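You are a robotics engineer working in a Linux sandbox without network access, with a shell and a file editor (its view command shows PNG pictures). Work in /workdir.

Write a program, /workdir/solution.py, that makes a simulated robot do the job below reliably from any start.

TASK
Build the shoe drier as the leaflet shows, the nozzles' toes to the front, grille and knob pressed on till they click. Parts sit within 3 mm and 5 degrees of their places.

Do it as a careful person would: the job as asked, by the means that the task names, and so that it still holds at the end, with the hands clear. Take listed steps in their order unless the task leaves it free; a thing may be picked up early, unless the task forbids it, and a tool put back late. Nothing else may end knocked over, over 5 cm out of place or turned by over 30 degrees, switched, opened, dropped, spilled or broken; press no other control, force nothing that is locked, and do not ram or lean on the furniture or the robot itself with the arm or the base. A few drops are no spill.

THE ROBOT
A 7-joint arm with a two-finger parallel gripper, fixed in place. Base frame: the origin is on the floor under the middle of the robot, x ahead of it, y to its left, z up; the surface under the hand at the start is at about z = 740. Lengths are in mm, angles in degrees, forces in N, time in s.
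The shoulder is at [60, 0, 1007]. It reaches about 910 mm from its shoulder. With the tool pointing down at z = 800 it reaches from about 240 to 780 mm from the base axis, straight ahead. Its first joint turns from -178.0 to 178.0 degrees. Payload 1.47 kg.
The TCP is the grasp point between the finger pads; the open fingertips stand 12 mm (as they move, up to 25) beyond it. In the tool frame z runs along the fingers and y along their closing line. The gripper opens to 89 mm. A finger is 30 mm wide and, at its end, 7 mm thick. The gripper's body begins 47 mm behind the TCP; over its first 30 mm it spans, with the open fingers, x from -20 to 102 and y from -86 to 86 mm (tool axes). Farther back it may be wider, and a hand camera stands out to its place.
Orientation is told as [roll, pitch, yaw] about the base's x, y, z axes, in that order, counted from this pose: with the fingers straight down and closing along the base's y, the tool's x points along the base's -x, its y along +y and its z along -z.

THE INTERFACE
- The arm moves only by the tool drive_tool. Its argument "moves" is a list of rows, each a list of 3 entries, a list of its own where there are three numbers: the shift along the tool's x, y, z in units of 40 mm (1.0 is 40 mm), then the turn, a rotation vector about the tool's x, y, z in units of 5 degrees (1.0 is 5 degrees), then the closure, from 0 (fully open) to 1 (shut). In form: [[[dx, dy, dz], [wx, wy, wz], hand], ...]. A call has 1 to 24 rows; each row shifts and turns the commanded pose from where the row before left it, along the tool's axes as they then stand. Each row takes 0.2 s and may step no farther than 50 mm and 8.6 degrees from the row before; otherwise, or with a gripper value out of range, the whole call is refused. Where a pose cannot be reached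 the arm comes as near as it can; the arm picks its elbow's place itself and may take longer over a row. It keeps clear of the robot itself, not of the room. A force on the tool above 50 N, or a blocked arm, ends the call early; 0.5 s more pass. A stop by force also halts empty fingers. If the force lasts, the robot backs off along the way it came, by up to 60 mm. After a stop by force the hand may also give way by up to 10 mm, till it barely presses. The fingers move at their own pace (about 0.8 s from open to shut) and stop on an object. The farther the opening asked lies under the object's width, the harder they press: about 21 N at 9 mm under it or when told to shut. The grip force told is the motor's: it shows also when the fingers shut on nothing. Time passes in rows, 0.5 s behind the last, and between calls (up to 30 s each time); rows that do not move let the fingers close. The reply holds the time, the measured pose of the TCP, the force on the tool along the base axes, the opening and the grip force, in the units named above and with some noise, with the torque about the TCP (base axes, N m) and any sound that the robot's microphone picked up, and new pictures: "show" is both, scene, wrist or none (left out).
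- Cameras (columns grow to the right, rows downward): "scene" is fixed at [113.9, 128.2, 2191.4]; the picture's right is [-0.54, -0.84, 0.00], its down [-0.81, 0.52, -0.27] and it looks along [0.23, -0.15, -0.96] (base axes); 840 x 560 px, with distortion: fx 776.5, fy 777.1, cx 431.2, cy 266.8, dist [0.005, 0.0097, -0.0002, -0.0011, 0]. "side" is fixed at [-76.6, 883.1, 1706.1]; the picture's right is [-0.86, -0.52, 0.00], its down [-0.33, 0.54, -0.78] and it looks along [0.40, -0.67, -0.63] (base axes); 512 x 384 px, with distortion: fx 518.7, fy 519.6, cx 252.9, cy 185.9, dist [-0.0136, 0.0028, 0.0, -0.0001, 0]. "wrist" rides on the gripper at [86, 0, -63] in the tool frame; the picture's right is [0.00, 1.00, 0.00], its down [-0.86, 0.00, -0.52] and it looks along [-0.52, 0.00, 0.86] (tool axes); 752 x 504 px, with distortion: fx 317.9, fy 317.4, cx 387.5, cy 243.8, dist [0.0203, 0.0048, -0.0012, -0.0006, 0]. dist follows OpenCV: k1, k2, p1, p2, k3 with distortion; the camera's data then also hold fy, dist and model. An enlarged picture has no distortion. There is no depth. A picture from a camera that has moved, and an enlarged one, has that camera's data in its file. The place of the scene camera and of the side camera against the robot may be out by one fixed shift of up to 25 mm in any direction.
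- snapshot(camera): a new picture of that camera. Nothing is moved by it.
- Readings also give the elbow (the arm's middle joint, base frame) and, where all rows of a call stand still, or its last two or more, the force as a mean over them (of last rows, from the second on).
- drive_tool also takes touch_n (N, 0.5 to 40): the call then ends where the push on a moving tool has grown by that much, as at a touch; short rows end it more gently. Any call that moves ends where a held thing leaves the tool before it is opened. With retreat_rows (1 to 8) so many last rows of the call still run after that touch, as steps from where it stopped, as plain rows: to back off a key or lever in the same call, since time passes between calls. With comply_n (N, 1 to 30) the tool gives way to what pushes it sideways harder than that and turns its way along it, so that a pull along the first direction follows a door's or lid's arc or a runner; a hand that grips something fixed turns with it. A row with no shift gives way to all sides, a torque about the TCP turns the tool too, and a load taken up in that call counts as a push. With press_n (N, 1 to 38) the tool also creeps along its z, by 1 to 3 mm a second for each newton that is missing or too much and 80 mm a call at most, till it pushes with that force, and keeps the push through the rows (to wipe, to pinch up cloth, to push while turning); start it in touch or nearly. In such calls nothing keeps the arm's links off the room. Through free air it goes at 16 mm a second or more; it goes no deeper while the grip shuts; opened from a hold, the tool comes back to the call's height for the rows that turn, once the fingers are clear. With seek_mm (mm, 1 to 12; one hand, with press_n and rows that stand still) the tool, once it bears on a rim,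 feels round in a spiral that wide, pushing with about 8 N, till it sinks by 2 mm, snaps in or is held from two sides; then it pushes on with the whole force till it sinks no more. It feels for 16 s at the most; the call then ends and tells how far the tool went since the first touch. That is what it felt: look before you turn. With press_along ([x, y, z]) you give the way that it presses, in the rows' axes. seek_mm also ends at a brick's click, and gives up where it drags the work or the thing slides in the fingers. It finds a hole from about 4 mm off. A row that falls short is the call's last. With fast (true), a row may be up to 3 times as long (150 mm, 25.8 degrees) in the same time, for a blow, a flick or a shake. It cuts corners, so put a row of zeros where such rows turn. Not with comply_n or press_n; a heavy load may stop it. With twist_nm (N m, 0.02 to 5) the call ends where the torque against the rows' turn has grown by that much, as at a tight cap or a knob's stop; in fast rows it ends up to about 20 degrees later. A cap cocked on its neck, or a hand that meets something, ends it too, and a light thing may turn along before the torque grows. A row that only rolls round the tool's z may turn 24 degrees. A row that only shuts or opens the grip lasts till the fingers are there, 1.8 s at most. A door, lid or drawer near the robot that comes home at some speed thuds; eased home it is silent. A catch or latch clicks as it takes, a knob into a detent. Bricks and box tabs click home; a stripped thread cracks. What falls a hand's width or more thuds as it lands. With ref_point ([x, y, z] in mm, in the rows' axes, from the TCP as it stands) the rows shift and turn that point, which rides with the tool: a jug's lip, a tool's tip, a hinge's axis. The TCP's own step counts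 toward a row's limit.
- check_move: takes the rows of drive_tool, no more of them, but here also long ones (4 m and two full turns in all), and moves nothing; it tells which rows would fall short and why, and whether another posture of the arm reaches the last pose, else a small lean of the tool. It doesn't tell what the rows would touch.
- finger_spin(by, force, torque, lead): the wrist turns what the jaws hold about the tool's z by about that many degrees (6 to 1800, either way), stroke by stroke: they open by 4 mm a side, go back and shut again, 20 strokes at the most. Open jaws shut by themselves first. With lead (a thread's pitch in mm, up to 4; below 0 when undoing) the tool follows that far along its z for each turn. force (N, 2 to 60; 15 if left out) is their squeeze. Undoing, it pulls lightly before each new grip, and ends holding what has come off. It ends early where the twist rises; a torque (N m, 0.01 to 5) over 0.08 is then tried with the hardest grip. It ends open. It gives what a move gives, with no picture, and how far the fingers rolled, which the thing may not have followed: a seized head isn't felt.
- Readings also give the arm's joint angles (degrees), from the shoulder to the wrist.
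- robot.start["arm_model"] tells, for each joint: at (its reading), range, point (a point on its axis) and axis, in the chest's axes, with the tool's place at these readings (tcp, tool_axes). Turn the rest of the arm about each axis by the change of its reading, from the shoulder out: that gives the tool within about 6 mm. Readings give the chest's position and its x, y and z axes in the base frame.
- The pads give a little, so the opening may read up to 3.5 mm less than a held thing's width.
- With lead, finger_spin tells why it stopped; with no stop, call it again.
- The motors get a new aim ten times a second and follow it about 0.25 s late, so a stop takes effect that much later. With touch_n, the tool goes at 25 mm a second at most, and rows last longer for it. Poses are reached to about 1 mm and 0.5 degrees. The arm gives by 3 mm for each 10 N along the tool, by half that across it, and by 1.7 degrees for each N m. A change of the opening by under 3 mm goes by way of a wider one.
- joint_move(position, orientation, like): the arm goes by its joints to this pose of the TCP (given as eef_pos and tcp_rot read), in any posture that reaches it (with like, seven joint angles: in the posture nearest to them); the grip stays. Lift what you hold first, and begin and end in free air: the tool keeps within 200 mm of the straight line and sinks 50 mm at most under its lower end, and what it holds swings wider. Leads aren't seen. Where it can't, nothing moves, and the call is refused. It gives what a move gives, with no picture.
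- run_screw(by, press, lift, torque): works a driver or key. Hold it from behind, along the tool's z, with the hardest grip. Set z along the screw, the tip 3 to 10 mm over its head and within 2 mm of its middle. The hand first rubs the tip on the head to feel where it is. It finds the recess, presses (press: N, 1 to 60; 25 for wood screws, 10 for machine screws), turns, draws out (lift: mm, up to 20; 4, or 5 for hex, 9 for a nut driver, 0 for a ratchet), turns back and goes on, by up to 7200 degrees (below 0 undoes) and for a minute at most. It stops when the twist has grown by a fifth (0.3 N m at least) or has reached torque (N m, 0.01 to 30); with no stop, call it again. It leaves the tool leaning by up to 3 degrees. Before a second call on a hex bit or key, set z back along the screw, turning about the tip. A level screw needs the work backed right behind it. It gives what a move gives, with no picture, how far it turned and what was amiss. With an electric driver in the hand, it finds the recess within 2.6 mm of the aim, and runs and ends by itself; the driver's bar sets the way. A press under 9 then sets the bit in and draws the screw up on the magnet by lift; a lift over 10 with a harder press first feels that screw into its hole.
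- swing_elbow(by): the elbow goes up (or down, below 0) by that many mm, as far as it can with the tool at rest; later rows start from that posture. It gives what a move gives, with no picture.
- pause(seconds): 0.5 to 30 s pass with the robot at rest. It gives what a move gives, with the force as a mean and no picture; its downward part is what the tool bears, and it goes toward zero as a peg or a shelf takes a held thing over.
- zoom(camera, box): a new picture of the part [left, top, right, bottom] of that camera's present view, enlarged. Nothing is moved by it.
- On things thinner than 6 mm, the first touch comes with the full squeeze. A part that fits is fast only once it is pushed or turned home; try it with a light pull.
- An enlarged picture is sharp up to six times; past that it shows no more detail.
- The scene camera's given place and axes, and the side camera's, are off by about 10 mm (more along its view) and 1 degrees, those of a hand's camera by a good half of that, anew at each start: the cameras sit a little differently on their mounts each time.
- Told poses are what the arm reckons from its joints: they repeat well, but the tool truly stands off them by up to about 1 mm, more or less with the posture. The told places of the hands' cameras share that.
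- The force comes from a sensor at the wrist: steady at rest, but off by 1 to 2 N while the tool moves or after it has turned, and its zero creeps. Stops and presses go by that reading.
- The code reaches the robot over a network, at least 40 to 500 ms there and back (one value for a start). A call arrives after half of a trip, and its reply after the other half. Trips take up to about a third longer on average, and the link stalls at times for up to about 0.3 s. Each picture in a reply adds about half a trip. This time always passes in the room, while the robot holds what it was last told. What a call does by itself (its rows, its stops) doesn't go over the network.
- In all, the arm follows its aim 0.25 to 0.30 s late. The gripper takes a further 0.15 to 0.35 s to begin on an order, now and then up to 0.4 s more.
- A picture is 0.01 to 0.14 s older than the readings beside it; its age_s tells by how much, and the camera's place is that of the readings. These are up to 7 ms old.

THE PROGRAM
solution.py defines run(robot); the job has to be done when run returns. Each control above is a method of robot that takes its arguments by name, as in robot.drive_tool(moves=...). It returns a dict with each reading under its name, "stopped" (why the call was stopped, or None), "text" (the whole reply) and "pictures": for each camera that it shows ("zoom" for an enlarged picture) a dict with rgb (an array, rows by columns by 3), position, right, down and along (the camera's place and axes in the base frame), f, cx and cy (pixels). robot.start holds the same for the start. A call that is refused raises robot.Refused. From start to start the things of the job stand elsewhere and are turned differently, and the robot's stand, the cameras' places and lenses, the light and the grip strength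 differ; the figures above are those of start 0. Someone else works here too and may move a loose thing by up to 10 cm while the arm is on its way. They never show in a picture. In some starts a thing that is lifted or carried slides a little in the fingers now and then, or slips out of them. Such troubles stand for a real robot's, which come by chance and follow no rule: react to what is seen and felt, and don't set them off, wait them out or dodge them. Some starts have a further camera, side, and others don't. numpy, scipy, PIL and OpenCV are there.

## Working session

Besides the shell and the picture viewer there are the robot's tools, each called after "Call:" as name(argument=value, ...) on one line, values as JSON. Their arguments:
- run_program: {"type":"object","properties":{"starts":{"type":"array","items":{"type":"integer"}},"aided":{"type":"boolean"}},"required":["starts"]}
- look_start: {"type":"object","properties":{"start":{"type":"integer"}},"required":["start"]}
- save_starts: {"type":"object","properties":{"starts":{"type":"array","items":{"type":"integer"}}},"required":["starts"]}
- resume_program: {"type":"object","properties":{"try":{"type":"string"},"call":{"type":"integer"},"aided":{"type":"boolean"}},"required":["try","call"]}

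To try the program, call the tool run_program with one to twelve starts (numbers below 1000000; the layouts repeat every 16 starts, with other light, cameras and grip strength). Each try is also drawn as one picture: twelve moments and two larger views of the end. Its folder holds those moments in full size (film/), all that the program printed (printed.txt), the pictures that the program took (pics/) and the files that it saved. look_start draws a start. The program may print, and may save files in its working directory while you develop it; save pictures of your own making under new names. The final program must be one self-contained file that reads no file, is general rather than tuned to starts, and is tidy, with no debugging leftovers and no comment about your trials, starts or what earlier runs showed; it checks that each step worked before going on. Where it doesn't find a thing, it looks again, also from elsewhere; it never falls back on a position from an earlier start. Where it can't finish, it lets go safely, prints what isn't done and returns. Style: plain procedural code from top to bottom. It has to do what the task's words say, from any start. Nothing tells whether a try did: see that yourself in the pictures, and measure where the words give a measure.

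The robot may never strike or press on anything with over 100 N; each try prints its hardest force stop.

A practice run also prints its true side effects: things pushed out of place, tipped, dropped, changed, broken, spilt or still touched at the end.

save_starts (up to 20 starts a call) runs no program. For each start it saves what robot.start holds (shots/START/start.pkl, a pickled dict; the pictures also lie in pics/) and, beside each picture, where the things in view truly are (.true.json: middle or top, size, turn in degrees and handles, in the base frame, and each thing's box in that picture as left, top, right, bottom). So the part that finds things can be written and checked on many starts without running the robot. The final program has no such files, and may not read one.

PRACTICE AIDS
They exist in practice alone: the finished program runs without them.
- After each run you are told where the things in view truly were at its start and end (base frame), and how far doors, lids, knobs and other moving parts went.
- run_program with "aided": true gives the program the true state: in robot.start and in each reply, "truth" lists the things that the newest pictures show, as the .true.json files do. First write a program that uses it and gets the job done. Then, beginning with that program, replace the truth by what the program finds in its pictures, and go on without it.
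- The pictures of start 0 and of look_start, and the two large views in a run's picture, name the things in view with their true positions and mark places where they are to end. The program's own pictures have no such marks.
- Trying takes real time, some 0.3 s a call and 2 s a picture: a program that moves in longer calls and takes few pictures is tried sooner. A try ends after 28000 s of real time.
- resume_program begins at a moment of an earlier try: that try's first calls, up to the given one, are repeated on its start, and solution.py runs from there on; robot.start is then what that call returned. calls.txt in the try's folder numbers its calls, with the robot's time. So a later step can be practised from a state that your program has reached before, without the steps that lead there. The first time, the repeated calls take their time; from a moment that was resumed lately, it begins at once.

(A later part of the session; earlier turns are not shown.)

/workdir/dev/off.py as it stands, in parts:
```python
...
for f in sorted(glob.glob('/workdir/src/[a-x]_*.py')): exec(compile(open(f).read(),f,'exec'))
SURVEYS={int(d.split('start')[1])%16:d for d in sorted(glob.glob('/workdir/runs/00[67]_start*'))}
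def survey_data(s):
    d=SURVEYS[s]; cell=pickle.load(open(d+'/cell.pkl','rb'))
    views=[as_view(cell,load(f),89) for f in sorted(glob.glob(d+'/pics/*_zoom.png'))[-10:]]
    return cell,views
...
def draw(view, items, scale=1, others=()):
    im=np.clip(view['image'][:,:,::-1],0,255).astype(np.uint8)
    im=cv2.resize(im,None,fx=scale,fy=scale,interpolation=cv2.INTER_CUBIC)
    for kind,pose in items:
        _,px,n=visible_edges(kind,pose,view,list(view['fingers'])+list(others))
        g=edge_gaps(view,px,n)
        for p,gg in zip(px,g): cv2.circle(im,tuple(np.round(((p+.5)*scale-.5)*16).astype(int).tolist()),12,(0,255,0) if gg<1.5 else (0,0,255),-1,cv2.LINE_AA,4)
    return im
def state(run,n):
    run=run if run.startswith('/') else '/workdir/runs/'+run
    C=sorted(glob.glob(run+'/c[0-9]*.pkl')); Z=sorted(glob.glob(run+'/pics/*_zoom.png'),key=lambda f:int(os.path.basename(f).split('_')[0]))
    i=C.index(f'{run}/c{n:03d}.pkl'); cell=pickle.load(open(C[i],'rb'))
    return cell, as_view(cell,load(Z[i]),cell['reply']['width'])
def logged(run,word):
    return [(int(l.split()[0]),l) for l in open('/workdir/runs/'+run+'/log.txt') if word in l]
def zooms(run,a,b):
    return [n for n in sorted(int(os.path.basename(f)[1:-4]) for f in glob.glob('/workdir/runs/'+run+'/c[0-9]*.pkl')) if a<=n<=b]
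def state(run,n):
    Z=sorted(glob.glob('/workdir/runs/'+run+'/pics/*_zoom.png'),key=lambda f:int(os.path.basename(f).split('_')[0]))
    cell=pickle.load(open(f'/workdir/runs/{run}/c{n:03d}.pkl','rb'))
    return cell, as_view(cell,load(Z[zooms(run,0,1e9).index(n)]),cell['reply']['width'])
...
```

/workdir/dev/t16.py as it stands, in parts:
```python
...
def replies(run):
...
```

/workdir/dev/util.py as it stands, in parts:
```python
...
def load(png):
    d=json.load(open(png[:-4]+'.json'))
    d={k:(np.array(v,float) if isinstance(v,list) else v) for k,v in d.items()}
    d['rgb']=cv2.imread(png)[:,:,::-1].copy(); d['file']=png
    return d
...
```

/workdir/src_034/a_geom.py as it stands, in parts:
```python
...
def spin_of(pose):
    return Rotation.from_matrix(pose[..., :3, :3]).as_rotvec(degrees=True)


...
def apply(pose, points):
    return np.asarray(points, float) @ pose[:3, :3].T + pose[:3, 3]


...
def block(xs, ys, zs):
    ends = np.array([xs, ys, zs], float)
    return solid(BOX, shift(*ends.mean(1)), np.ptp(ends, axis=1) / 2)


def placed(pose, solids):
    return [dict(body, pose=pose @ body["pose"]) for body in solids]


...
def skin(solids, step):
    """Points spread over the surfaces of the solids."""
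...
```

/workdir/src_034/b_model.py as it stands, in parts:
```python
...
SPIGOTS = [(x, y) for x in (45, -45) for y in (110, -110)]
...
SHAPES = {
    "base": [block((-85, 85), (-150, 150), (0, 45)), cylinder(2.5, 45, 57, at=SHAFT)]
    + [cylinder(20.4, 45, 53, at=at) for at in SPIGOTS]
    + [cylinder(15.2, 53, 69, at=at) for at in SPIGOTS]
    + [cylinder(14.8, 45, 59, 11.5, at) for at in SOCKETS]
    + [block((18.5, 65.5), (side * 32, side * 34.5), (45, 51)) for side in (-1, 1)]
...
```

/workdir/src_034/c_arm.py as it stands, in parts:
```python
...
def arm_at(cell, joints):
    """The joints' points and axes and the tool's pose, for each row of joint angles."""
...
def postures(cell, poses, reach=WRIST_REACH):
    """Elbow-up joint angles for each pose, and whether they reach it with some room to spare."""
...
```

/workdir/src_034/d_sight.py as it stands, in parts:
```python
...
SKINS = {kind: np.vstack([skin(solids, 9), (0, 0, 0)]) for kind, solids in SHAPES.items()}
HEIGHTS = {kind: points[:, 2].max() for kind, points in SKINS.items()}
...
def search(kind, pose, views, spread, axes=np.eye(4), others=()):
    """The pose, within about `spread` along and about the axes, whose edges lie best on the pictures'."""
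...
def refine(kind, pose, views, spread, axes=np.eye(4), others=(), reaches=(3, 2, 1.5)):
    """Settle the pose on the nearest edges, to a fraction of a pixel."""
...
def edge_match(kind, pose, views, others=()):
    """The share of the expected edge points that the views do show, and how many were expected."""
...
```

```bash
cd /workdir/dev && cat > w1.py <<'E'
from off import *
run='038_start7051'
Z=sorted(glob.glob('/workdir/runs/'+run+'/pics/*_zoom.png'),key=lambda f:int(os.path.basename(f).split('_')[0]))
print(len(Z),len(zooms(run,0,1e9)),[os.path.basename(z) for z in Z[:3]])
for n in zooms(run,0,125):
    cell,view=state(run,n)
    others=[b for p in cell['parts'] if p is not cell['held'] for b in placed(p['pose'],SHAPES[p['kind']])]
    sp=(4,4,0.5,0,0,1.5)
    seen=refine('base',search('base',cell['base'],[view],sp,others=others),[view],sp,others=others)
    print(n,np.round(edge_match('base',seen,[view],others),2),np.round(edge_match('base',cell['base'],[view],others),2),(seen-cell['base'])[:3,3].round(1),spin_of(seen@inv(cell['base'])).round(2))
print(cell['base'].round(2))
E
python w1.py; awk '/^--- /{p=($2>=30 && $2<=46)} p' ../runs/038_start7051/replies.txt | grep -v "chest\|joints allow\|elbow" | cut -c1-220
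```

```text
430 429 ['346_zoom.png', '352_zoom.png', '357_zoom.png']
6 [  0.97 110.  ] [  0.69 104.  ] [1.2 0.7 0.2] [-0.   0.   0.1]
11 [  0.98 198.  ] [  0.91 198.  ] [-0.6  0.6 -0.3] [-0.    0.    0.08]
15 [  0.99 194.  ] [  0.99 192.  ] [ 0.1  0.1 -0.2] [-0.   -0.   -0.02]
20 [  0.99 195.  ] [  0.94 198.  ] [-0.6  0.6 -0.6] [-0.   -0.    0.01]
25 [0. 0.] [0. 0.] [0. 0. 0.] [ 0.  0. -0.]
29 [  0.98 125.  ] [  0.66 117.  ] [1.4 0.5 0.3] [-0.   0.   0.1]
33 [1. 9.] [0. 6.] [-2.1 -1.2  0.2] [ 0.  0. -2.]
39 [0. 0.] [0. 0.] [0. 0. 0.] [ 0.  0. -0.]
48 [0. 0.] [0. 0.] [0. 0. 0.] [ 0.  0. -0.]
52 [  0.95 192.  ] [  0.39 194.  ] [4.6 0.2 0.5] [-0.    0.   -1.56]
56 [  0.95 163.  ] [  0.35 156.  ] [ 4.3  0.4 -0. ] [-0.    0.   -1.52]
61 [  0.95 197.  ] [  0.33 183.  ] [ 3.8  0.1 -0.1] [-0.    0.   -1.52]
66 [ 1. 36.] [ 0.03 36.  ] [ 3.7 -0.3 -0.4] [-0.   -0.   -1.83]
71 [  0.7 178. ] [  0.25 178.  ] [ 4.3 -0.   0.2] [-0.   -0.   -1.58]
77 [  0.84 199.  ] [  0.46 192.  ] [4.4 2.3 0.5] [-0.   -0.   -1.39]
83 [  0.91 174.  ] [  0.58 173.  ] [4.5 2.5 0.7] [-0.   -0.   -2.03]
84 [ 0.63 78.  ] [ 0.27 88.  ] [3.6 1.  0.1] [-0.    0.   -1.65]
89 [  0.91 158.  ] [  0.31 171.  ] [ 3.5  1.1 -0.2] [-0.    0.   -1.53]
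94 [ 0.79 68.  ] [ 0.45 73.  ] [3.7 1.1 0.1] [-0.    0.   -1.52]
98 [0. 0.] [0. 0.] [0. 0. 0.] [ 0.  0. -0.]
102 [  0.97 135.  ] [  0.32 147.  ] [ 4.   1.  -0.1] [-0.    0.   -1.57]
108 [0. 0.] [0. 0.] [0. 0. 0.] [ 0.  0. -0.]
112 [0. 0.] [0. 0.] [0. 0. 0.] [ 0.  0. -0.]
113 [ 0.71 52.  ] [ 0.7 44. ] [-4.  3. -0.] [-0.    0.    2.08]
118 [ 0.68 68.  ] [ 0.61 59.  ] [3.  1.1 0.2] [ 0.   -0.   -1.45]
119 [ 0.64 39.  ] [ 0.2 30. ] [-0.6  2.4 -0.2] [-0.    0.    0.48]
125 [ 0.7 69. ] [ 0.51 59.  ] [ 3.3  1.3 -0. ] [ 0.   -0.   -1.48]
[[  1.    -0.01   0.   551.86]
 [  0.01   1.     0.    50.44]
 [  0.     0.     1.   750.66]
 [  0.     0.     0.     1.  ]]
--- 30 drive_tool rows=1 {}
time: 518.3
eef_pos: [394.1, 345.0, 936.9]
tcp_rot: [32.4, 7.9, -108.8]
force: [0.6, 0.0, -0.1]
mean force: [0.51, -0.21, -0.05]
torque: [-0.01, 0.07, 0.0]
width: 32.4
gripper_force: 0.1
joint angles: [53.1, -4.2, 2.4, 133.5, -44.8, 43.2, 18.1]
--- 31 joint_move rows=0 {'position': [451.6075420532631, 247.99093311564357, 885.1855825695618], 'orientation': [-0.9844419078796833, 34.9959060241797, -152.58878084938553], 'like': [10.201249637007413, -5.8462286275536
time: 520.2
eef_pos: [451.2, 247.9, 884.6]
tcp_rot: [-1.0, 34.9, -152.6]
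force: [-1.1, 0.6, -0.7]
torque: [-0.04, -0.17, -0.08]
width: 32.4
gripper_force: 0.0
joint angles: [10.4, -5.8, 18.2, 155.4, -20.6, -5.1, 22.6]
--- 32 drive_tool rows=3 {}
time: 522.1
eef_pos: [452.1, 248.1, 842.2]
tcp_rot: [-0.9, 35.0, -152.5]
force: [-1.2, 0.2, -0.3]
torque: [0.0, -0.17, -0.06]
width: 32.4
gripper_force: 0.0
joint angles: [-92.7, -6.3, 122.0, 156.0, -16.0, -14.9, 20.3]
--- 33 zoom rows=0 {'camera': 'wrist', 'box': [192, 140, 583, 402]}
1.93 times; it has an f, cx and cy of its own
--- 34 drive_tool rows=2 {}
time: 524.0
eef_pos: [453.9, 250.3, 829.0]
tcp_rot: [-0.9, 35.0, -153.0]
force: [-1.1, 0.1, -0.7]
torque: [0.02, -0.2, -0.05]
width: 32.4
gripper_force: 0.1
joint angles: [-101.0, -10.3, 129.5, 155.0, -20.7, -17.9, 26.0]
--- 35 drive_tool rows=9 {'touch_n': 6}
time: 526.6
eef_pos: [453.6, 250.8, 783.8]
tcp_rot: [-1.3, 34.7, -153.4]
force: [0.1, 0.1, -0.1]
torque: [-0.01, 0.01, -0.01]
width: 32.4
gripper_force: 0.1
joint angles: [-110.8, -22.3, 138.3, 152.9, -25.3, -27.8, 33.7]
--- 36 drive_tool rows=1 {}
time: 528.2
eef_pos: [452.8, 250.0, 784.2]
tcp_rot: [-1.3, 34.7, -153.4]
force: [-0.1, 0.1, 0.3]
mean force: [0.03, 0.03, 0.22]
torque: [-0.03, 0.04, 0.0]
width: 21.2
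gripper_force: 28.1
joint angles: [-110.7, -22.2, 138.2, 153.1, -25.3, -27.9, 33.6]
--- 37 drive_tool rows=2 {}
time: 529.4
eef_pos: [452.8, 250.0, 784.2]
tcp_rot: [-1.3, 34.7, -153.4]
force: [-0.2, 0.1, 0.3]
mean force: [-0.02, 0.07, 0.22]
torque: [-0.02, 0.0, -0.01]
width: 20.9
gripper_force: 28.5
joint angles: [-110.7, -22.2, 138.2, 153.1, -25.3, -27.9, 33.6]
--- 38 drive_tool rows=7 {}
time: 531.6
eef_pos: [453.7, 249.9, 843.7]
tcp_rot: [-1.3, 34.7, -153.4]
force: [0.0, 0.1, -0.3]
torque: [0.0, 0.0, -0.02]
width: 20.9
gripper_force: 27.7
joint angles: [-91.9, -6.3, 121.0, 155.3, -18.1, -14.0, 22.7]
--- 39 zoom rows=0 {'camera': 'wrist', 'box': [216, 157, 559, 386]}
2.20 times; it has an f, cx and cy of its own
--- 40 drive_tool rows=3 {}
time: 534.7
eef_pos: [454.3, 249.9, 912.2]
tcp_rot: [-1.0, 34.4, -153.2]
force: [0.2, 0.1, -0.1]
torque: [-0.02, 0.04, -0.02]
width: 20.9
gripper_force: 28.0
joint angles: [-83.5, 23.2, 110.4, 146.7, -73.3, 18.5, 61.3]
--- 41 joint_move rows=0 {'position': [603.3971898311759, 75.72971624235291, 896.1761507571281], 'orientation': [-0.8672014293607709, 18.794223602456807, 142.92200936684074], 'like': [11.81394075936375, 11.67561223691595
time: 537.4
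eef_pos: [572.9, 138.5, 864.2]
tcp_rot: [-1.3, 22.5, 159.8]
force: [1.3, 0.1, 1.7]
torque: [0.04, 0.21, 0.0]
width: 9.4
gripper_force: 0.0
joint angles: [-2.4, 11.0, 19.7, 128.3, -37.1, 26.8, 67.6]
stopped: the held thing left the tool; the commanded pose is now the measured one
--- 42 drive_tool rows=1 {}
time: 539.0
eef_pos: [571.5, 136.3, 863.0]
tcp_rot: [-1.3, 22.3, 159.9]
force: [0.4, -0.2, 0.1]
mean force: [0.41, -0.34, 0.05]
torque: [0.03, 0.06, 0.01]
width: 33.1
gripper_force: 0.1
joint angles: [-3.0, 11.0, 20.1, 128.6, -36.8, 26.7, 67.0]
--- 43 drive_tool rows=6 {}
time: 541.0
eef_pos: [571.8, 135.3, 923.0]
tcp_rot: [-1.3, 22.3, 159.9]
force: [0.6, -0.2, 0.2]
torque: [0.04, 0.11, 0.0]
width: 33.1
gripper_force: 0.1
joint angles: [-4.4, 3.8, 22.4, 126.6, -25.6, 33.7, 57.0]
--- 44 drive_tool rows=1 {}
time: 542.8
eef_pos: [572.0, 135.2, 923.2]
tcp_rot: [-1.3, 22.3, 159.9]
force: [0.6, -0.3, 0.2]
mean force: [0.57, -0.33, 0.22]
torque: [0.04, 0.11, -0.01]
width: 88.6
gripper_force: 0.0
joint angles: [-4.4, 3.9, 22.4, 126.5, -25.5, 33.8, 57.0]
--- 45 drive_tool rows=1 {}
time: 543.9
eef_pos: [572.0, 135.2, 923.2]
tcp_rot: [-1.3, 22.3, 159.9]
force: [0.6, -0.2, 0.2]
mean force: [0.59, -0.3, 0.06]
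torque: [0.04, 0.1, 0.0]
width: 88.6
gripper_force: 0.0
joint angles: [-4.4, 3.9, 22.4, 126.5, -25.5, 33.8, 57.0]
--- 46 joint_move rows=0 {'position': [470.68360546562025, 131.42913464492608, 976.2431370829531], 'orientation': [-10.018617545482458, 44.16081916092847, 158.83325252565874], 'like': [8.553625937819362, -27.270486789591
time: 545.4
eef_pos: [470.3, 131.6, 976.2]
tcp_rot: [-10.2, 44.2, 158.8]
force: [0.4, 0.0, 0.2]
torque: [0.01, 0.07, -0.01]
width: 88.6
gripper_force: 0.0
joint angles: [7.8, -27.5, 11.2, 156.0, -54.6, 16.2, 85.2]
```

```bash
cd /workdir/dev && cat > w2.py <<'E'
import glob,re,numpy as np,os
tot=0;bad=[]
for f in sorted(glob.glob('/workdir/runs/0[1-3]*/replies.txt')):
    T=open(f).read().split('--- ')[1:]
    prev=None;ppos=None
    for t in T:
        n=int(t.split()[0]); m=re.search(r'joint angles: (\[.*\])',t)
        if not m: continue
        j=np.array(eval(m.group(1))); pos=np.array(eval(re.search(r'eef_pos: (\[.*\])',t).group(1)))
        if 'joint_move' in t.split('\n')[0] and prev is not None:
            tot+=1
            if abs(prev[2])>45: bad.append((f.split('/')[3],n,prev.round().tolist(),j.round().tolist(),ppos[2],pos[2],'stopped' in t))
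        prev=j;ppos=pos
print(tot,len(bad))
for b in bad[-45:]: print(b)
E
python w2.py; cat tail.py
```

```text
5939 10
('015_start28', 488, [38.0, 52.0, -52.0, 59.0, -6.0, 105.0, 110.0], [29.0, 2.0, -1.0, 133.0, -16.0, -5.0, 14.0], np.float64(1004.2), np.float64(1003.2), False)
('015_start30', 314, [-58.0, -9.0, 68.0, 157.0, 5.0, -28.0, 8.0], [-16.0, -15.0, 36.0, 149.0, -3.0, 1.0, 15.0], np.float64(951.5), np.float64(977.6), False)
('018_start28', 461, [56.0, -14.0, -61.0, 152.0, 9.0, -21.0, -21.0], [20.0, -20.0, -32.0, 148.0, 12.0, 3.0, -20.0], np.float64(981.4), np.float64(1007.8), False)
('018_start38', 457, [23.0, 8.0, -46.0, 123.0, 13.0, 15.0, -4.0], [63.0, -12.0, -69.0, 153.0, 4.0, -24.0, -17.0], np.float64(992.0), np.float64(971.0), False)
('018_start38', 467, [48.0, -12.0, -53.0, 151.0, 7.0, -17.0, -18.0], [17.0, -19.0, -29.0, 148.0, 15.0, 5.0, -22.0], np.float64(982.3), np.float64(1006.3), False)
('018_start42', 440, [-66.0, -5.0, 58.0, 153.0, 6.0, -29.0, 1.0], [-25.0, -19.0, 0.0, 142.0, -6.0, 25.0, 10.0], np.float64(980.5), np.float64(1005.7), False)
('019_start58', 439, [-64.0, -7.0, 51.0, 152.0, -3.0, -24.0, 9.0], [-24.0, -19.0, -0.0, 142.0, -6.0, 26.0, 10.0], np.float64(982.1), np.float64(1006.0), False)
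('021_start25', 126, [80.0, 32.0, -59.0, 152.0, -28.0, -60.0, 25.0], [45.0, 19.0, -4.0, 110.0, -20.0, 37.0, -8.0], np.float64(884.2), np.float64(894.3), False)
('022_start25', 607, [-57.0, 4.0, 53.0, 151.0, 23.0, -30.0, -16.0], [-2.0, 7.0, 18.0, 129.0, 5.0, 0.0, 1.0], np.float64(945.1), np.float64(972.4), False)
('038_start7051', 41, [-84.0, 23.0, 110.0, 147.0, -73.0, 18.0, 61.0], [-2.0, 11.0, 20.0, 128.0, -37.0, 27.0, 68.0], np.float64(912.2), np.float64(864.2), True)


# ---- development aids
import pickle as _pickle, time as _time
np.set_printoptions(precision=2, suppress=True, linewidth=200)
_S = {"n": 0, "calls": 0, "t": 0}
def _fmt(a):
    if isinstance(a, (float, np.floating)): return f"{a:.2f}"
    if isinstance(a, (list, tuple)): return "[" + " ".join(_fmt(x) for x in a) + "]"
    return str(a)
def trace(*a):
    s = f"{_S['calls']:3d} {_S['t']:6.1f} " + " ".join(_fmt(x) for x in a)
    open("log.txt", "a").write(s + "\n")
def shot(view, items, others=()):
    im = np.clip(view['image'][:, :, ::-1], 0, 255).astype(np.uint8).copy()
    for kind, pose in items:
        _, px, n = visible_edges(kind, pose, view, list(view['fingers']) + list(others))
        for p, g in zip(px, edge_gaps(view, px, n)):
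            cv2.circle(im, tuple(np.round(p * 16).astype(int).tolist()), 16, (0, 255, 0) if g < 1.6 else (0, 0, 255), -1, cv2.LINE_AA, 4)
    _S["n"] += 1
    name = f"s{_S['n']:03d}.jpg"; cv2.imwrite(name, im)
    return name
class _Spy:
    def __init__(self, robot): self._r = robot; self.start = robot.start; self.Refused = robot.Refused
    def __getattr__(self, name):
        f = getattr(self._r, name)
        def call(**k):
            r = f(**k); _S["calls"] += 1; _S["t"] = r.get("time", _S["t"])
            o = {a: b for a, b in k.items() if a != "moves"}
            open("replies.txt", "a").write(f"--- {_S['calls']} {name} rows={len(k.get('moves', []))} {o}\n{r['text']}\n")
            if r.get("stopped") and "as much as was asked" not in r["stopped"]: trace("STOPPED", r["stopped"])
            extra = [l for l in r["text"].splitlines() if "sound" in l.lower() or "heard" in l.lower()]
            if extra: trace("SOUND", extra)
            if name == "zoom" and "cell" in _S:
                _pickle.dump({a: b for a, b in _S["cell"].items() if a != "robot"}, open(f"c{_S['calls']:03d}.pkl", "wb"))
            return r
        return call
_run, _new_cell = run, new_cell
def new_cell(robot):
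    _S["cell"] = _new_cell(robot); return _S["cell"]
def run(robot):
    _run(_Spy(robot)); trace("END cpu", _time.process_time())
```

```bash
cd /workdir/dev && python - <<'E'
from off import *
ims=[]
for n in (29,52):
    cell,view=state('038_start7051',n)
    ims.append(draw(view,[('base',cell['base'])],1))
zs=zooms('038_start7051',1700,1843)
for n in (1742,1748):
    cell,view=state('038_start7051',n)
    ims.append(draw(view,[('base',cell['base'])],1))
cv2.imwrite('o1.png',np.vstack([np.hstack(ims[:2]),np.hstack([cv2.resize(i,ims[0].shape[1::-1]) for i in ims[2:]])]))
E
```

```text
(no output)
```

View /workdir/dev/o1.png

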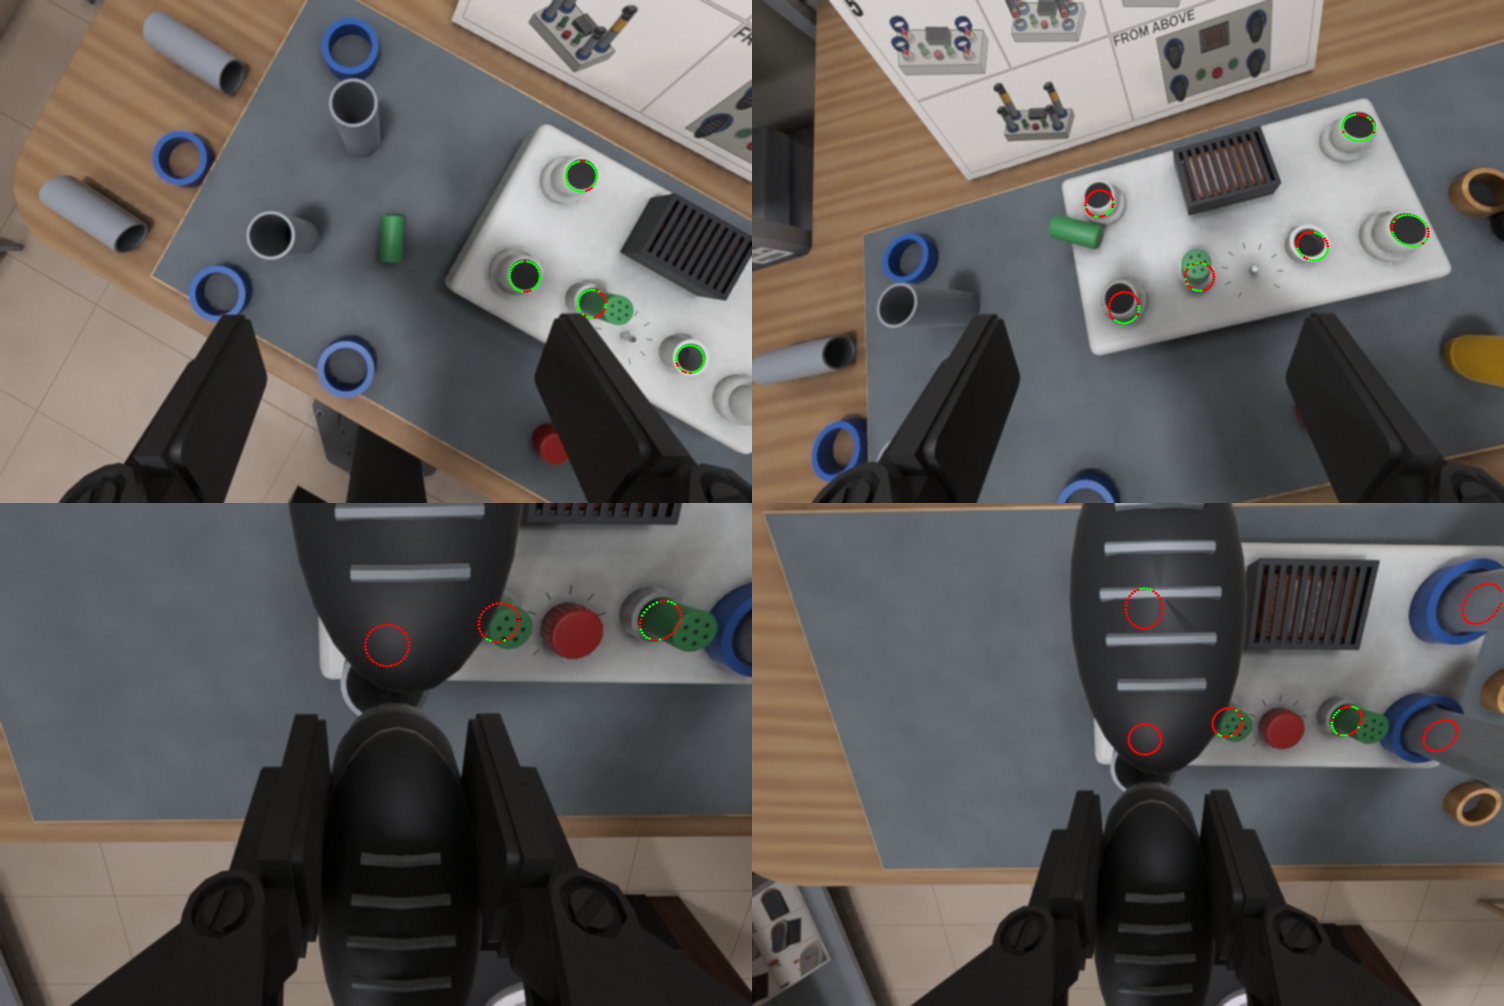

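```bash
cd /workdir/dev && cat > w3.py <<'E'
from off import *
out=[]
for f in sorted(glob.glob('/workdir/runs/0[1-3]*/replies.txt')):
    d=os.path.dirname(f); C=sorted(glob.glob(d+'/c[0-9]*.pkl'))
    if not C or int(d.split('/')[-1][:3])<18: continue
    cell=pickle.load(open(C[0],'rb'))
    T=open(f).read().split('--- ')[1:]
    prev=None; rows=[]
    for t in T:
        n=int(t.split()[0]); m=re.search(r'joint angles: (\[.*\])',t)
        if not m: continue
        j=np.array(eval(m.group(1)))
        head=t.split('\n')[0]
        if 'joint_move' in head and prev is not None and pk!='j' and n>3:
            rows.append((n,prev,np.array(eval(head[head.index('{'):])['like']),j))
        prev=j; pk='j' if 'joint_move' in head else 'd'
    if not rows: continue
    starts=arm_at(cell,np.array([r[1] for r in rows]))[2]
    firsts,ok=postures(cell,starts)
    for r,first,o,s in zip(rows,firsts,ok,starts):
        a=arm_at(cell,np.linspace(r[1],r[2],12))[2]; b=arm_at(cell,np.linspace(first,r[2],12))[2]
        c=arm_at(cell,np.linspace(r[1],r[3],12))[2]
        out.append((norm((a-b)[:,:3,3],axis=1).max(),norm((c-b)[:,:3,3],axis=1).max(),(c-b)[:,2,3].min(),np.abs(r[1]-first).max(),o,d.split('/')[-1],r[0],s[2,3],r[1].round(),first.round(),r[3].round()))
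A=np.array([o[:4] for o in out]); print(len(A),np.percentile(np.abs(A),[50,90,99,99.7],axis=0).round(1))
for o in sorted(out,key=lambda o:-o[1])[:32]: print(np.round(o[:4]),*o[4:7],round(o[7]),*o[8:10])
E
python w3.py
```

```text
3850 [[ 0.3  1.   0.1  1.1]
 [ 1.3  2.1  0.7  4.6]
 [ 4.9  5.9  2.1 17. ]
 [ 9.8 17.1  4.2 29.1]]
[  0. 429. -17.   1.] True 023_start67 522 1001 [-30.  15.  -1.  92.   0.  73. -31.] [-31.  15.  -0.  92.  -0.  73. -31.]
[  0. 283.  -5.   3.] True 019_start51 204 880 [ 44.   1.   3. 131.   0.  48.   1.] [ 46.   1.   0. 131.   0.  48.   1.]
[  0. 281.  -3.   1.] True 022_start25 647 985 [50. 15.  1. 95.  0. 70.  6.] [50. 15.  0. 95.  0. 70.  5.]
[  0. 164.  -3.   2.] True 018_start38 252 880 [ 36.  26.   2.  97.  -1.  57. -37.] [ 38.  26.   0.  97.   0.  57. -38.]
[  1. 156.  -2.   1.] True 023_start82 314 885 [ 39.  58.   6.  50.  11.  52. -39.] [ 39.  58.   5.  50.  12.  52. -40.]
[ 75.  82. -68. 109.] False 038_start7051 41 912 [-84.  23. 110. 147. -73.  18.  61.] [ 26. -10.   5. 154. -13.   2.  17.]
[36. 36. -6. 48.] True 018_start43 321 891 [ 92.  -6. -42. 165. -30. -27. -10.] [132. -20. -67. 166.  17. -25. -52.]
[30. 30. -8. 29.] True 018_start50 317 886 [  5.  48. -26.  64.  34. 104.  24.] [-12.  46.   3.  65.  17.  98.  33.]
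[30. 30. -7. 29.] True 019_start66 393 883 [  4.  49. -26.  63.  36. 104.  24.] [-12.  47.   3.  64.  18.  98.  33.]
[25. 28.  0. 16.] True 019_start64 318 942 [ -7.  56.  -9.  44.  41. 111.  51.] [-13.  55.   7.  45.  30. 107.  55.]
[ 21.  21. -19.  19.] True 021_start25 126 884 [ 80.  32. -59. 152. -28. -60.  25.] [ 64.  22. -40. 154. -22. -56.  11.]
[18. 18. -0. 27.] True 018_start39 429 875 [ 22.  -6.  18. 160.  21. -11. -11.] [  9.  -7.  24. 161.  -6. -11.  10.]
[17. 16. -0. 33.] True 018_start33 148 994 [-31. -48. -29. 152.  10.  76. -99.] [ -64.  -41.   -3.  150.   27.   83. -117.]
[14. 15. -0. 25.] True 018_start43 373 969 [ 72.   8. -28. 119. -10.  26. -35.] [ 47.   7.  -3. 119. -17.  27. -30.]
[10. 11. -8. 15.] True 018_start33 1086 1031 [  3.  -2.  13. 111. -29.  74. 151.] [ 18.  -1.  -2. 111. -29.  74. 151.]
[10. 11. -1.  7.] True 018_start38 733 892 [ 37.  57.  -5.  46.  14. 117.  49.] [ 34.  57.   2.  46.   9. 117.  51.]
[10. 10. -0. 10.] True 018_start50 579 898 [ 51.  48.   5.  64. -36. 104. -73.] [ 57.  48.  -5.  64. -30. 101. -76.]
[ 1. 10. -1.  0.] True 019_start55 583 1026 [-5. 38.  0. 55. -2. 86. -6.] [-4. 37. -0. 55. -2. 86. -6.]
[ 3.  9. -1.  2.] True 018_start39 612 1023 [-6. 38.  2. 54. -0. 86. -5.] [-6. 38.  0. 54.  1. 87. -6.]
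[ 4.  9. -4.  2.] True 018_start50 560 989 [ 49.  37.  -3.  66. -30.  79.  98.] [ 50.  37.  -5.  66. -29.  79.  97.]
[ 8.  9. -3. 31.] True 022_start25 403 908 [ 18.  11.  19. 150.  -8. -35.  -1.] [ 46.  11. -12. 149. -18. -36.  10.]
[10.  9. -1. 23.] True 019_start58 439 983 [-64.  -7.  51. 152.  -3. -24.   9.] [-41.  -5.  32. 152.   7. -25.  -1.]
[ 7.  7. -4. 18.] True 018_start33 931 1032 [ -15.    2.  -16.  108.   32.   75. -100.] [ -33.    2.    2.  108.   31.   75. -100.]
[ 7.  7. -0. 11.] True 038_start7051 91 900 [ -9. -10.  13. 166.   6. -22.  -1.] [-20. -10.  22. 166.  -1. -22.   6.]
[ 6.  7. -6. 15.] True 019_start59 307 992 [ 46.  -2.  15. 131.  18.  15. -46.] [ 61.  -2.   0. 131.  17.  14. -45.]
[ 7.  7. -1. 14.] True 023_start57 189 901 [  8.   2. -14. 126.   1.  52.  -7.] [ -6.   2.   0. 126.   0.  52.  -6.]
[ 7.  7. -3. 14.] True 018_start42 166 899 [-19.   3.  14. 125.  -1.  53.  -6.] [ -6.   3.   0. 125.   0.  53.  -7.]
[ 4.  7. -1.  2.] True 018_start39 276 884 [ 26.  60.   6.  47.   8.  53. -35.] [ 27.  60.   4.  47.  10.  53. -36.]
[ 7.  7. -4. 22.] True 036_start7026 353 885 [ 16.  38.  19.  79. -32.  80. -47.] [ 32.  37.  -3.  80. -20.  76. -54.]
[ 6.  7.  0. 28.] True 023_start57 448 1004 [-13.  -0. -28. 124.  -5.  26.   8.] [-40.  -0.  -0. 124.  -5.  25.   8.]
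[ 7.  6. -3. 13.] True 019_start58 172 899 [-19.   3.  13. 125.  -1.  52.  -5.] [ -6.   3.   0. 125.   0.  52.  -6.]
[ 6.  6. -2. 10.] True 018_start33 94 887 [ 23.   4. -11. 130.  -3.  35.  15.] [ 13.   4.  -1. 130.  -4.  35.  16.]
```

```bash
cd /workdir/dev && cat > w4.py <<'E'
from off import *
import off
from multiprocessing import Pool
SHAPES['lid']=SHAPES['base'][:1]; SKINS['lid']=skin(SHAPES['lid'],9); HEIGHTS['lid']=45
def job(a):
    run,n,what=a
    try:
        zs=zooms(run,0,n)[-3:]; S=[state(run,z) for z in zs]
    except Exception as e: return None
    cell=S[-1][0]; views=[s[1] for s in S]; t=time.process_time()
    others=placed(cell['base'],SHAPES['base'][1:])+[b for p in cell['parts'] for b in placed(p['pose'],SHAPES[p['kind']])]
    seen=cell['base']
    for sp in np.outer((1,.3),(10,10,0,0,0,3)):
        seen=refine('lid',search('lid',seen,views,sp,others=others),views,sp,others=others)
    P=[(*s,0) for s in SPIGOTS]
    return (run,n,what,sum(p['place'] is not None for p in cell['parts']),np.round(edge_match('lid',seen,views,others),2),round(edge_match('lid',cell['base'],views,others)[0],2),(inv(cell['base'])@seen)[:2,3].round(1),round(spin_of(seen@inv(cell['base']))[2],2),norm(apply(seen,P)-apply(cell['base'],P),axis=1).max().round(1),round(time.process_time()-t,1))
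J=[]
for d in sorted(glob.glob('/workdir/runs/0[23]*/log.txt')):
    run=d.split('/')[3]
    J+=[(run,n,'round') for n,l in logged(run,'ROUND')[:(30 if '038' in run else 2)]]+[(run,n,'insp') for n,l in logged(run,' views ')[-1:]]
with Pool(4) as p:
    for r in p.imap(job,J):
        if r: print(*r)
E
nproc; python w4.py
```

```text
2
020_start63 107 insp 19 [  0.38 382.  ] 0.31 [2.2 1.1] 0.09 2.6 0.5
021_start25 386 insp 0 [ 0.36 22.  ] 0.0 [ 2.1 -9.4] -0.13 9.8 0.3
022_start25 249 round 3 [  0.52 276.  ] 0.37 [-1.  -2.4] -0.01 2.6 0.3
022_start25 282 round 3 [  0.47 349.  ] 0.19 [1.7 3.6] -0.12 4.2 0.3
022_start25 976 insp 19 [  0.52 349.  ] 0.38 [2.3 0.3] 0.1 2.5 0.5
023_start53 572 insp 19 [  0.43 465.  ] 0.39 [1.8 0.1] -0.07 1.9 0.5
023_start57 319 round 8 [  0.55 430.  ] 0.29 [ 2.1 -2.3] 0.03 3.2 0.3
023_start57 601 insp 19 [  0.43 462.  ] 0.39 [ 2.4 -0.8] -0.0 2.5 0.5
023_start60 608 insp 19 [  0.4 431. ] 0.41 [-0.7 -0.4] 0.05 0.9 0.5
023_start61 99 round 0 [  0.44 320.  ] 0.32 [-0.5 -2.6] -0.01 2.6 0.3
023_start61 603 insp 19 [  0.44 460.  ] 0.4 [ 2.9 -0.2] 0.07 3.1 0.5
023_start65 574 insp 19 [  0.48 452.  ] 0.4 [2.6 0.1] 0.05 2.7 0.5
023_start67 539 round 17 [  0.47 290.  ] 0.3 [-1.7 -1.2] -0.09 2.2 0.4
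023_start67 629 insp 19 [  0.39 405.  ] 0.36 [ 2.5 -0. ] 0.05 2.6 0.5
023_start68 577 insp 19 [  0.47 463.  ] 0.31 [2.2 0.6] 0.16 2.6 0.5
023_start75 584 insp 19 [  0.42 383.  ] 0.39 [ 2.7 -0.3] -0.07 2.9 0.5
023_start78 304 round 8 [ 0.57 49.  ] 0.49 [5.6 1.5] 0.27 6.3 0.3
023_start78 588 insp 19 [  0.44 462.  ] 0.42 [2.6 0.1] -0.02 2.7 0.5
023_start79 567 insp 19 [  0.39 460.  ] 0.4 [ 2.8 -0.5] 0.04 2.9 0.5
023_start80 578 insp 19 [  0.46 460.  ] 0.36 [ 2.2 -1. ] -0.11 2.7 0.5
023_start82 330 round 7 [ 0.85 27.  ] 0.39 [ 5.4 -7.5] 1.34 11.7 0.3
023_start82 387 round 8 [  0.51 380.  ] 0.54 [ 1.3 -1.1] 0.14 2.0 0.4
023_start82 701 insp 19 [  0.46 460.  ] 0.43 [ 2.8 -0.2] -0.09 3.0 0.5
036_start7010 626 insp 19 [  0.44 449.  ] 0.43 [-0.2 -0.3] 0.06 0.5 0.5
036_start7026 326 round 7 [ 0.75 32.  ] 0.28 [ 6.  -8.5] 1.78 13.6 0.3
036_start7026 667 insp 19 [  0.43 460.  ] 0.37 [ 2.3 -0.7] -0.07 2.6 0.5
036_start7051 590 insp 19 [  0.39 401.  ] 0.35 [ 2.4 -0.3] 0.07 2.6 0.5
038_start7051 15 round 3 [  0.41 417.  ] 0.32 [-1.  -2.4] -0.0 2.6 0.3
038_start7051 56 round 3 [  0.38 318.  ] 0.21 [ 2.5 -0.5] -1.52 5.6 0.3
038_start7051 156 round 4 [  0.45 309.  ] 0.21 [5.1 3.6] -1.52 9.3 0.3
038_start7051 221 round 4 [  0.38 338.  ] 0.23 [ 4.3 -2.4] -1.47 7.9 0.3
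038_start7051 318 round 5 [  0.56 328.  ] 0.36 [ 1.7 -0. ] -1.39 4.5 0.3
038_start7051 380 round 5 [  0.44 307.  ] 0.28 [ 2.6 -0.1] -1.33 5.2 0.3
038_start7051 581 round 11 [  0.49 341.  ] 0.3 [ 4.7 -1.1] -1.35 7.6 0.4
038_start7051 853 round 17 [  0.48 293.  ] 0.27 [ 4.9 -1.1] -1.47 8.1 0.5
038_start7051 914 round 17 [  0.55 306.  ] 0.29 [ 5.6 -1.1] -1.68 9.1 0.5
038_start7051 975 round 17 [  0.49 316.  ] 0.32 [ 5.9 -0.9] -1.8 9.6 0.5
038_start7051 1113 round 17 [  0.48 311.  ] 0.3 [ 5.8 -1.1] -1.77 9.5 0.5
038_start7051 1174 round 17 [  0.49 315.  ] 0.31 [ 5.8 -1. ] -1.79 9.6 0.5
038_start7051 1295 round 17 [  0.48 297.  ] 0.26 [ 5.8 -1. ] -1.77 9.5 0.5
038_start7051 1356 round 17 [  0.5 294. ] 0.26 [ 5.7 -1.2] -1.72 9.4 0.5
038_start7051 1477 round 17 [  0.51 309.  ] 0.35 [ 5.6 -1.1] -1.75 9.3 0.5
038_start7051 1538 round 17 [  0.47 295.  ] 0.26 [ 5.9 -1.3] -1.76 9.7 0.5
038_start7051 1659 round 17 [  0.46 308.  ] 0.33 [ 5.  -1.2] -1.5 8.2 0.5
038_start7051 1781 round 17 [  0.5 318. ] 0.29 [ 5.9 -0.9] -1.75 9.5 0.5
038_start7051 1843 round 17 [  0.49 315.  ] 0.31 [ 5.7 -1.2] -1.78 9.4 0.5
038_start7051 1719 insp 19 [  0.44 338.  ] 0.25 [ 5.3 -0.8] -1.52 8.4 0.5
```

```bash
cd /workdir/dev && python - <<'E'
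from off import *
SHAPES['lid']=SHAPES['base'][:1]; SKINS['lid']=skin(SHAPES['lid'],9); HEIGHTS['lid']=45
ims=[]
for n in zooms('036_start7010',3,30)[:1]+zooms('036_start7010',3,30)[3:4]:
    _,view=state('036_start7010',n); cell,_=state('036_start7010',zooms('036_start7010',3,60)[-1])
    view['pose']=view['told']@cell['mount']
    ims.append(draw(view,[('lid',cell['base'])],1.6))
cv2.imwrite('o1.png',np.vstack(ims))
E
```

```text
(no output)
```

View /workdir/dev/o1.png

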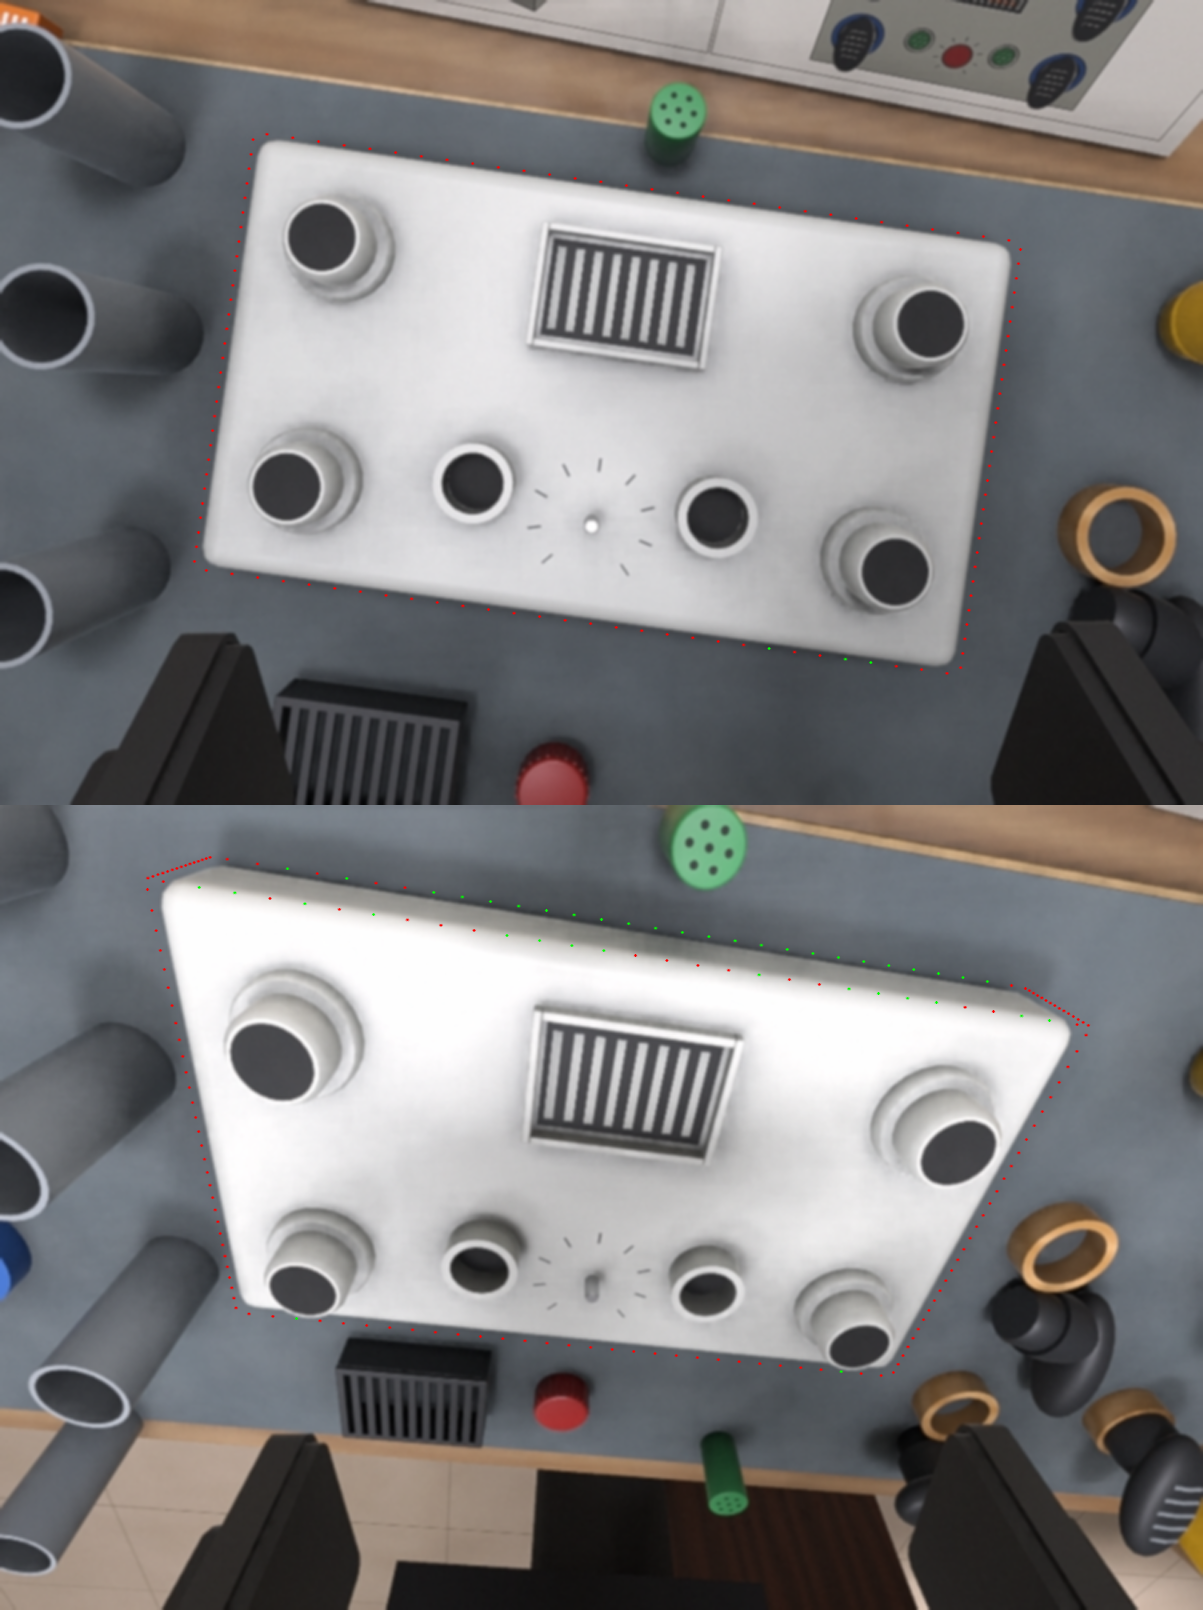

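```bash
cd /workdir/dev && cat > w5.py <<'E'
from off import *
SHAPES['lid']=SHAPES['base'][:1]; SKINS['lid']=skin(SHAPES['lid'],9); HEIGHTS['lid']=45
D=[]
for run,n in [('022_start25',249),('023_start57',319),('023_start61',99),('023_start67',539),('023_start82',387),('023_start53',572),('023_start60',608),('036_start7010',626)]:
    S=[state(run,z) for z in zooms(run,0,n)[-3:]]; cell=S[-1][0]
    D.append((cell,[s[1] for s in S],placed(cell['base'],SHAPES['base'][1:])+[b for p in cell['parts'] for b in placed(p['pose'],SHAPES[p['kind']])]))
for inset in (0,.5,1):
    for top in (39.5,40.5,41.5,42.5):
        SHAPES['lid']=[block((-85+inset,85-inset),(-150+inset,150-inset),(45-top,top))]
        print(inset,top,np.round([edge_match('lid',c['base'],v,o)[0] for c,v,o in D],2))
E
python w5.py
```

```text
0 39.5 [0.94 0.78 0.39 0.45 0.75 0.71 0.72 0.75]
0 40.5 [0.9  0.7  0.35 0.45 0.73 0.68 0.67 0.72]
0 41.5 [0.82 0.62 0.39 0.47 0.72 0.62 0.64 0.67]
0 42.5 [0.67 0.47 0.4  0.45 0.66 0.53 0.55 0.57]
0.5 39.5 [0.9  0.83 0.38 0.73 0.75 0.76 0.76 0.79]
0.5 40.5 [0.9  0.84 0.37 0.59 0.7  0.76 0.74 0.78]
0.5 41.5 [0.88 0.77 0.35 0.5  0.63 0.74 0.7  0.75]
0.5 42.5 [0.79 0.68 0.36 0.43 0.59 0.65 0.67 0.68]
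1 39.5 [0.73 0.78 0.45 0.79 0.68 0.68 0.72 0.71]
1 40.5 [0.84 0.87 0.43 0.7  0.64 0.68 0.76 0.73]
1 41.5 [0.86 0.87 0.41 0.56 0.56 0.68 0.72 0.74]
1 42.5 [0.84 0.79 0.39 0.38 0.5  0.65 0.68 0.71]
```

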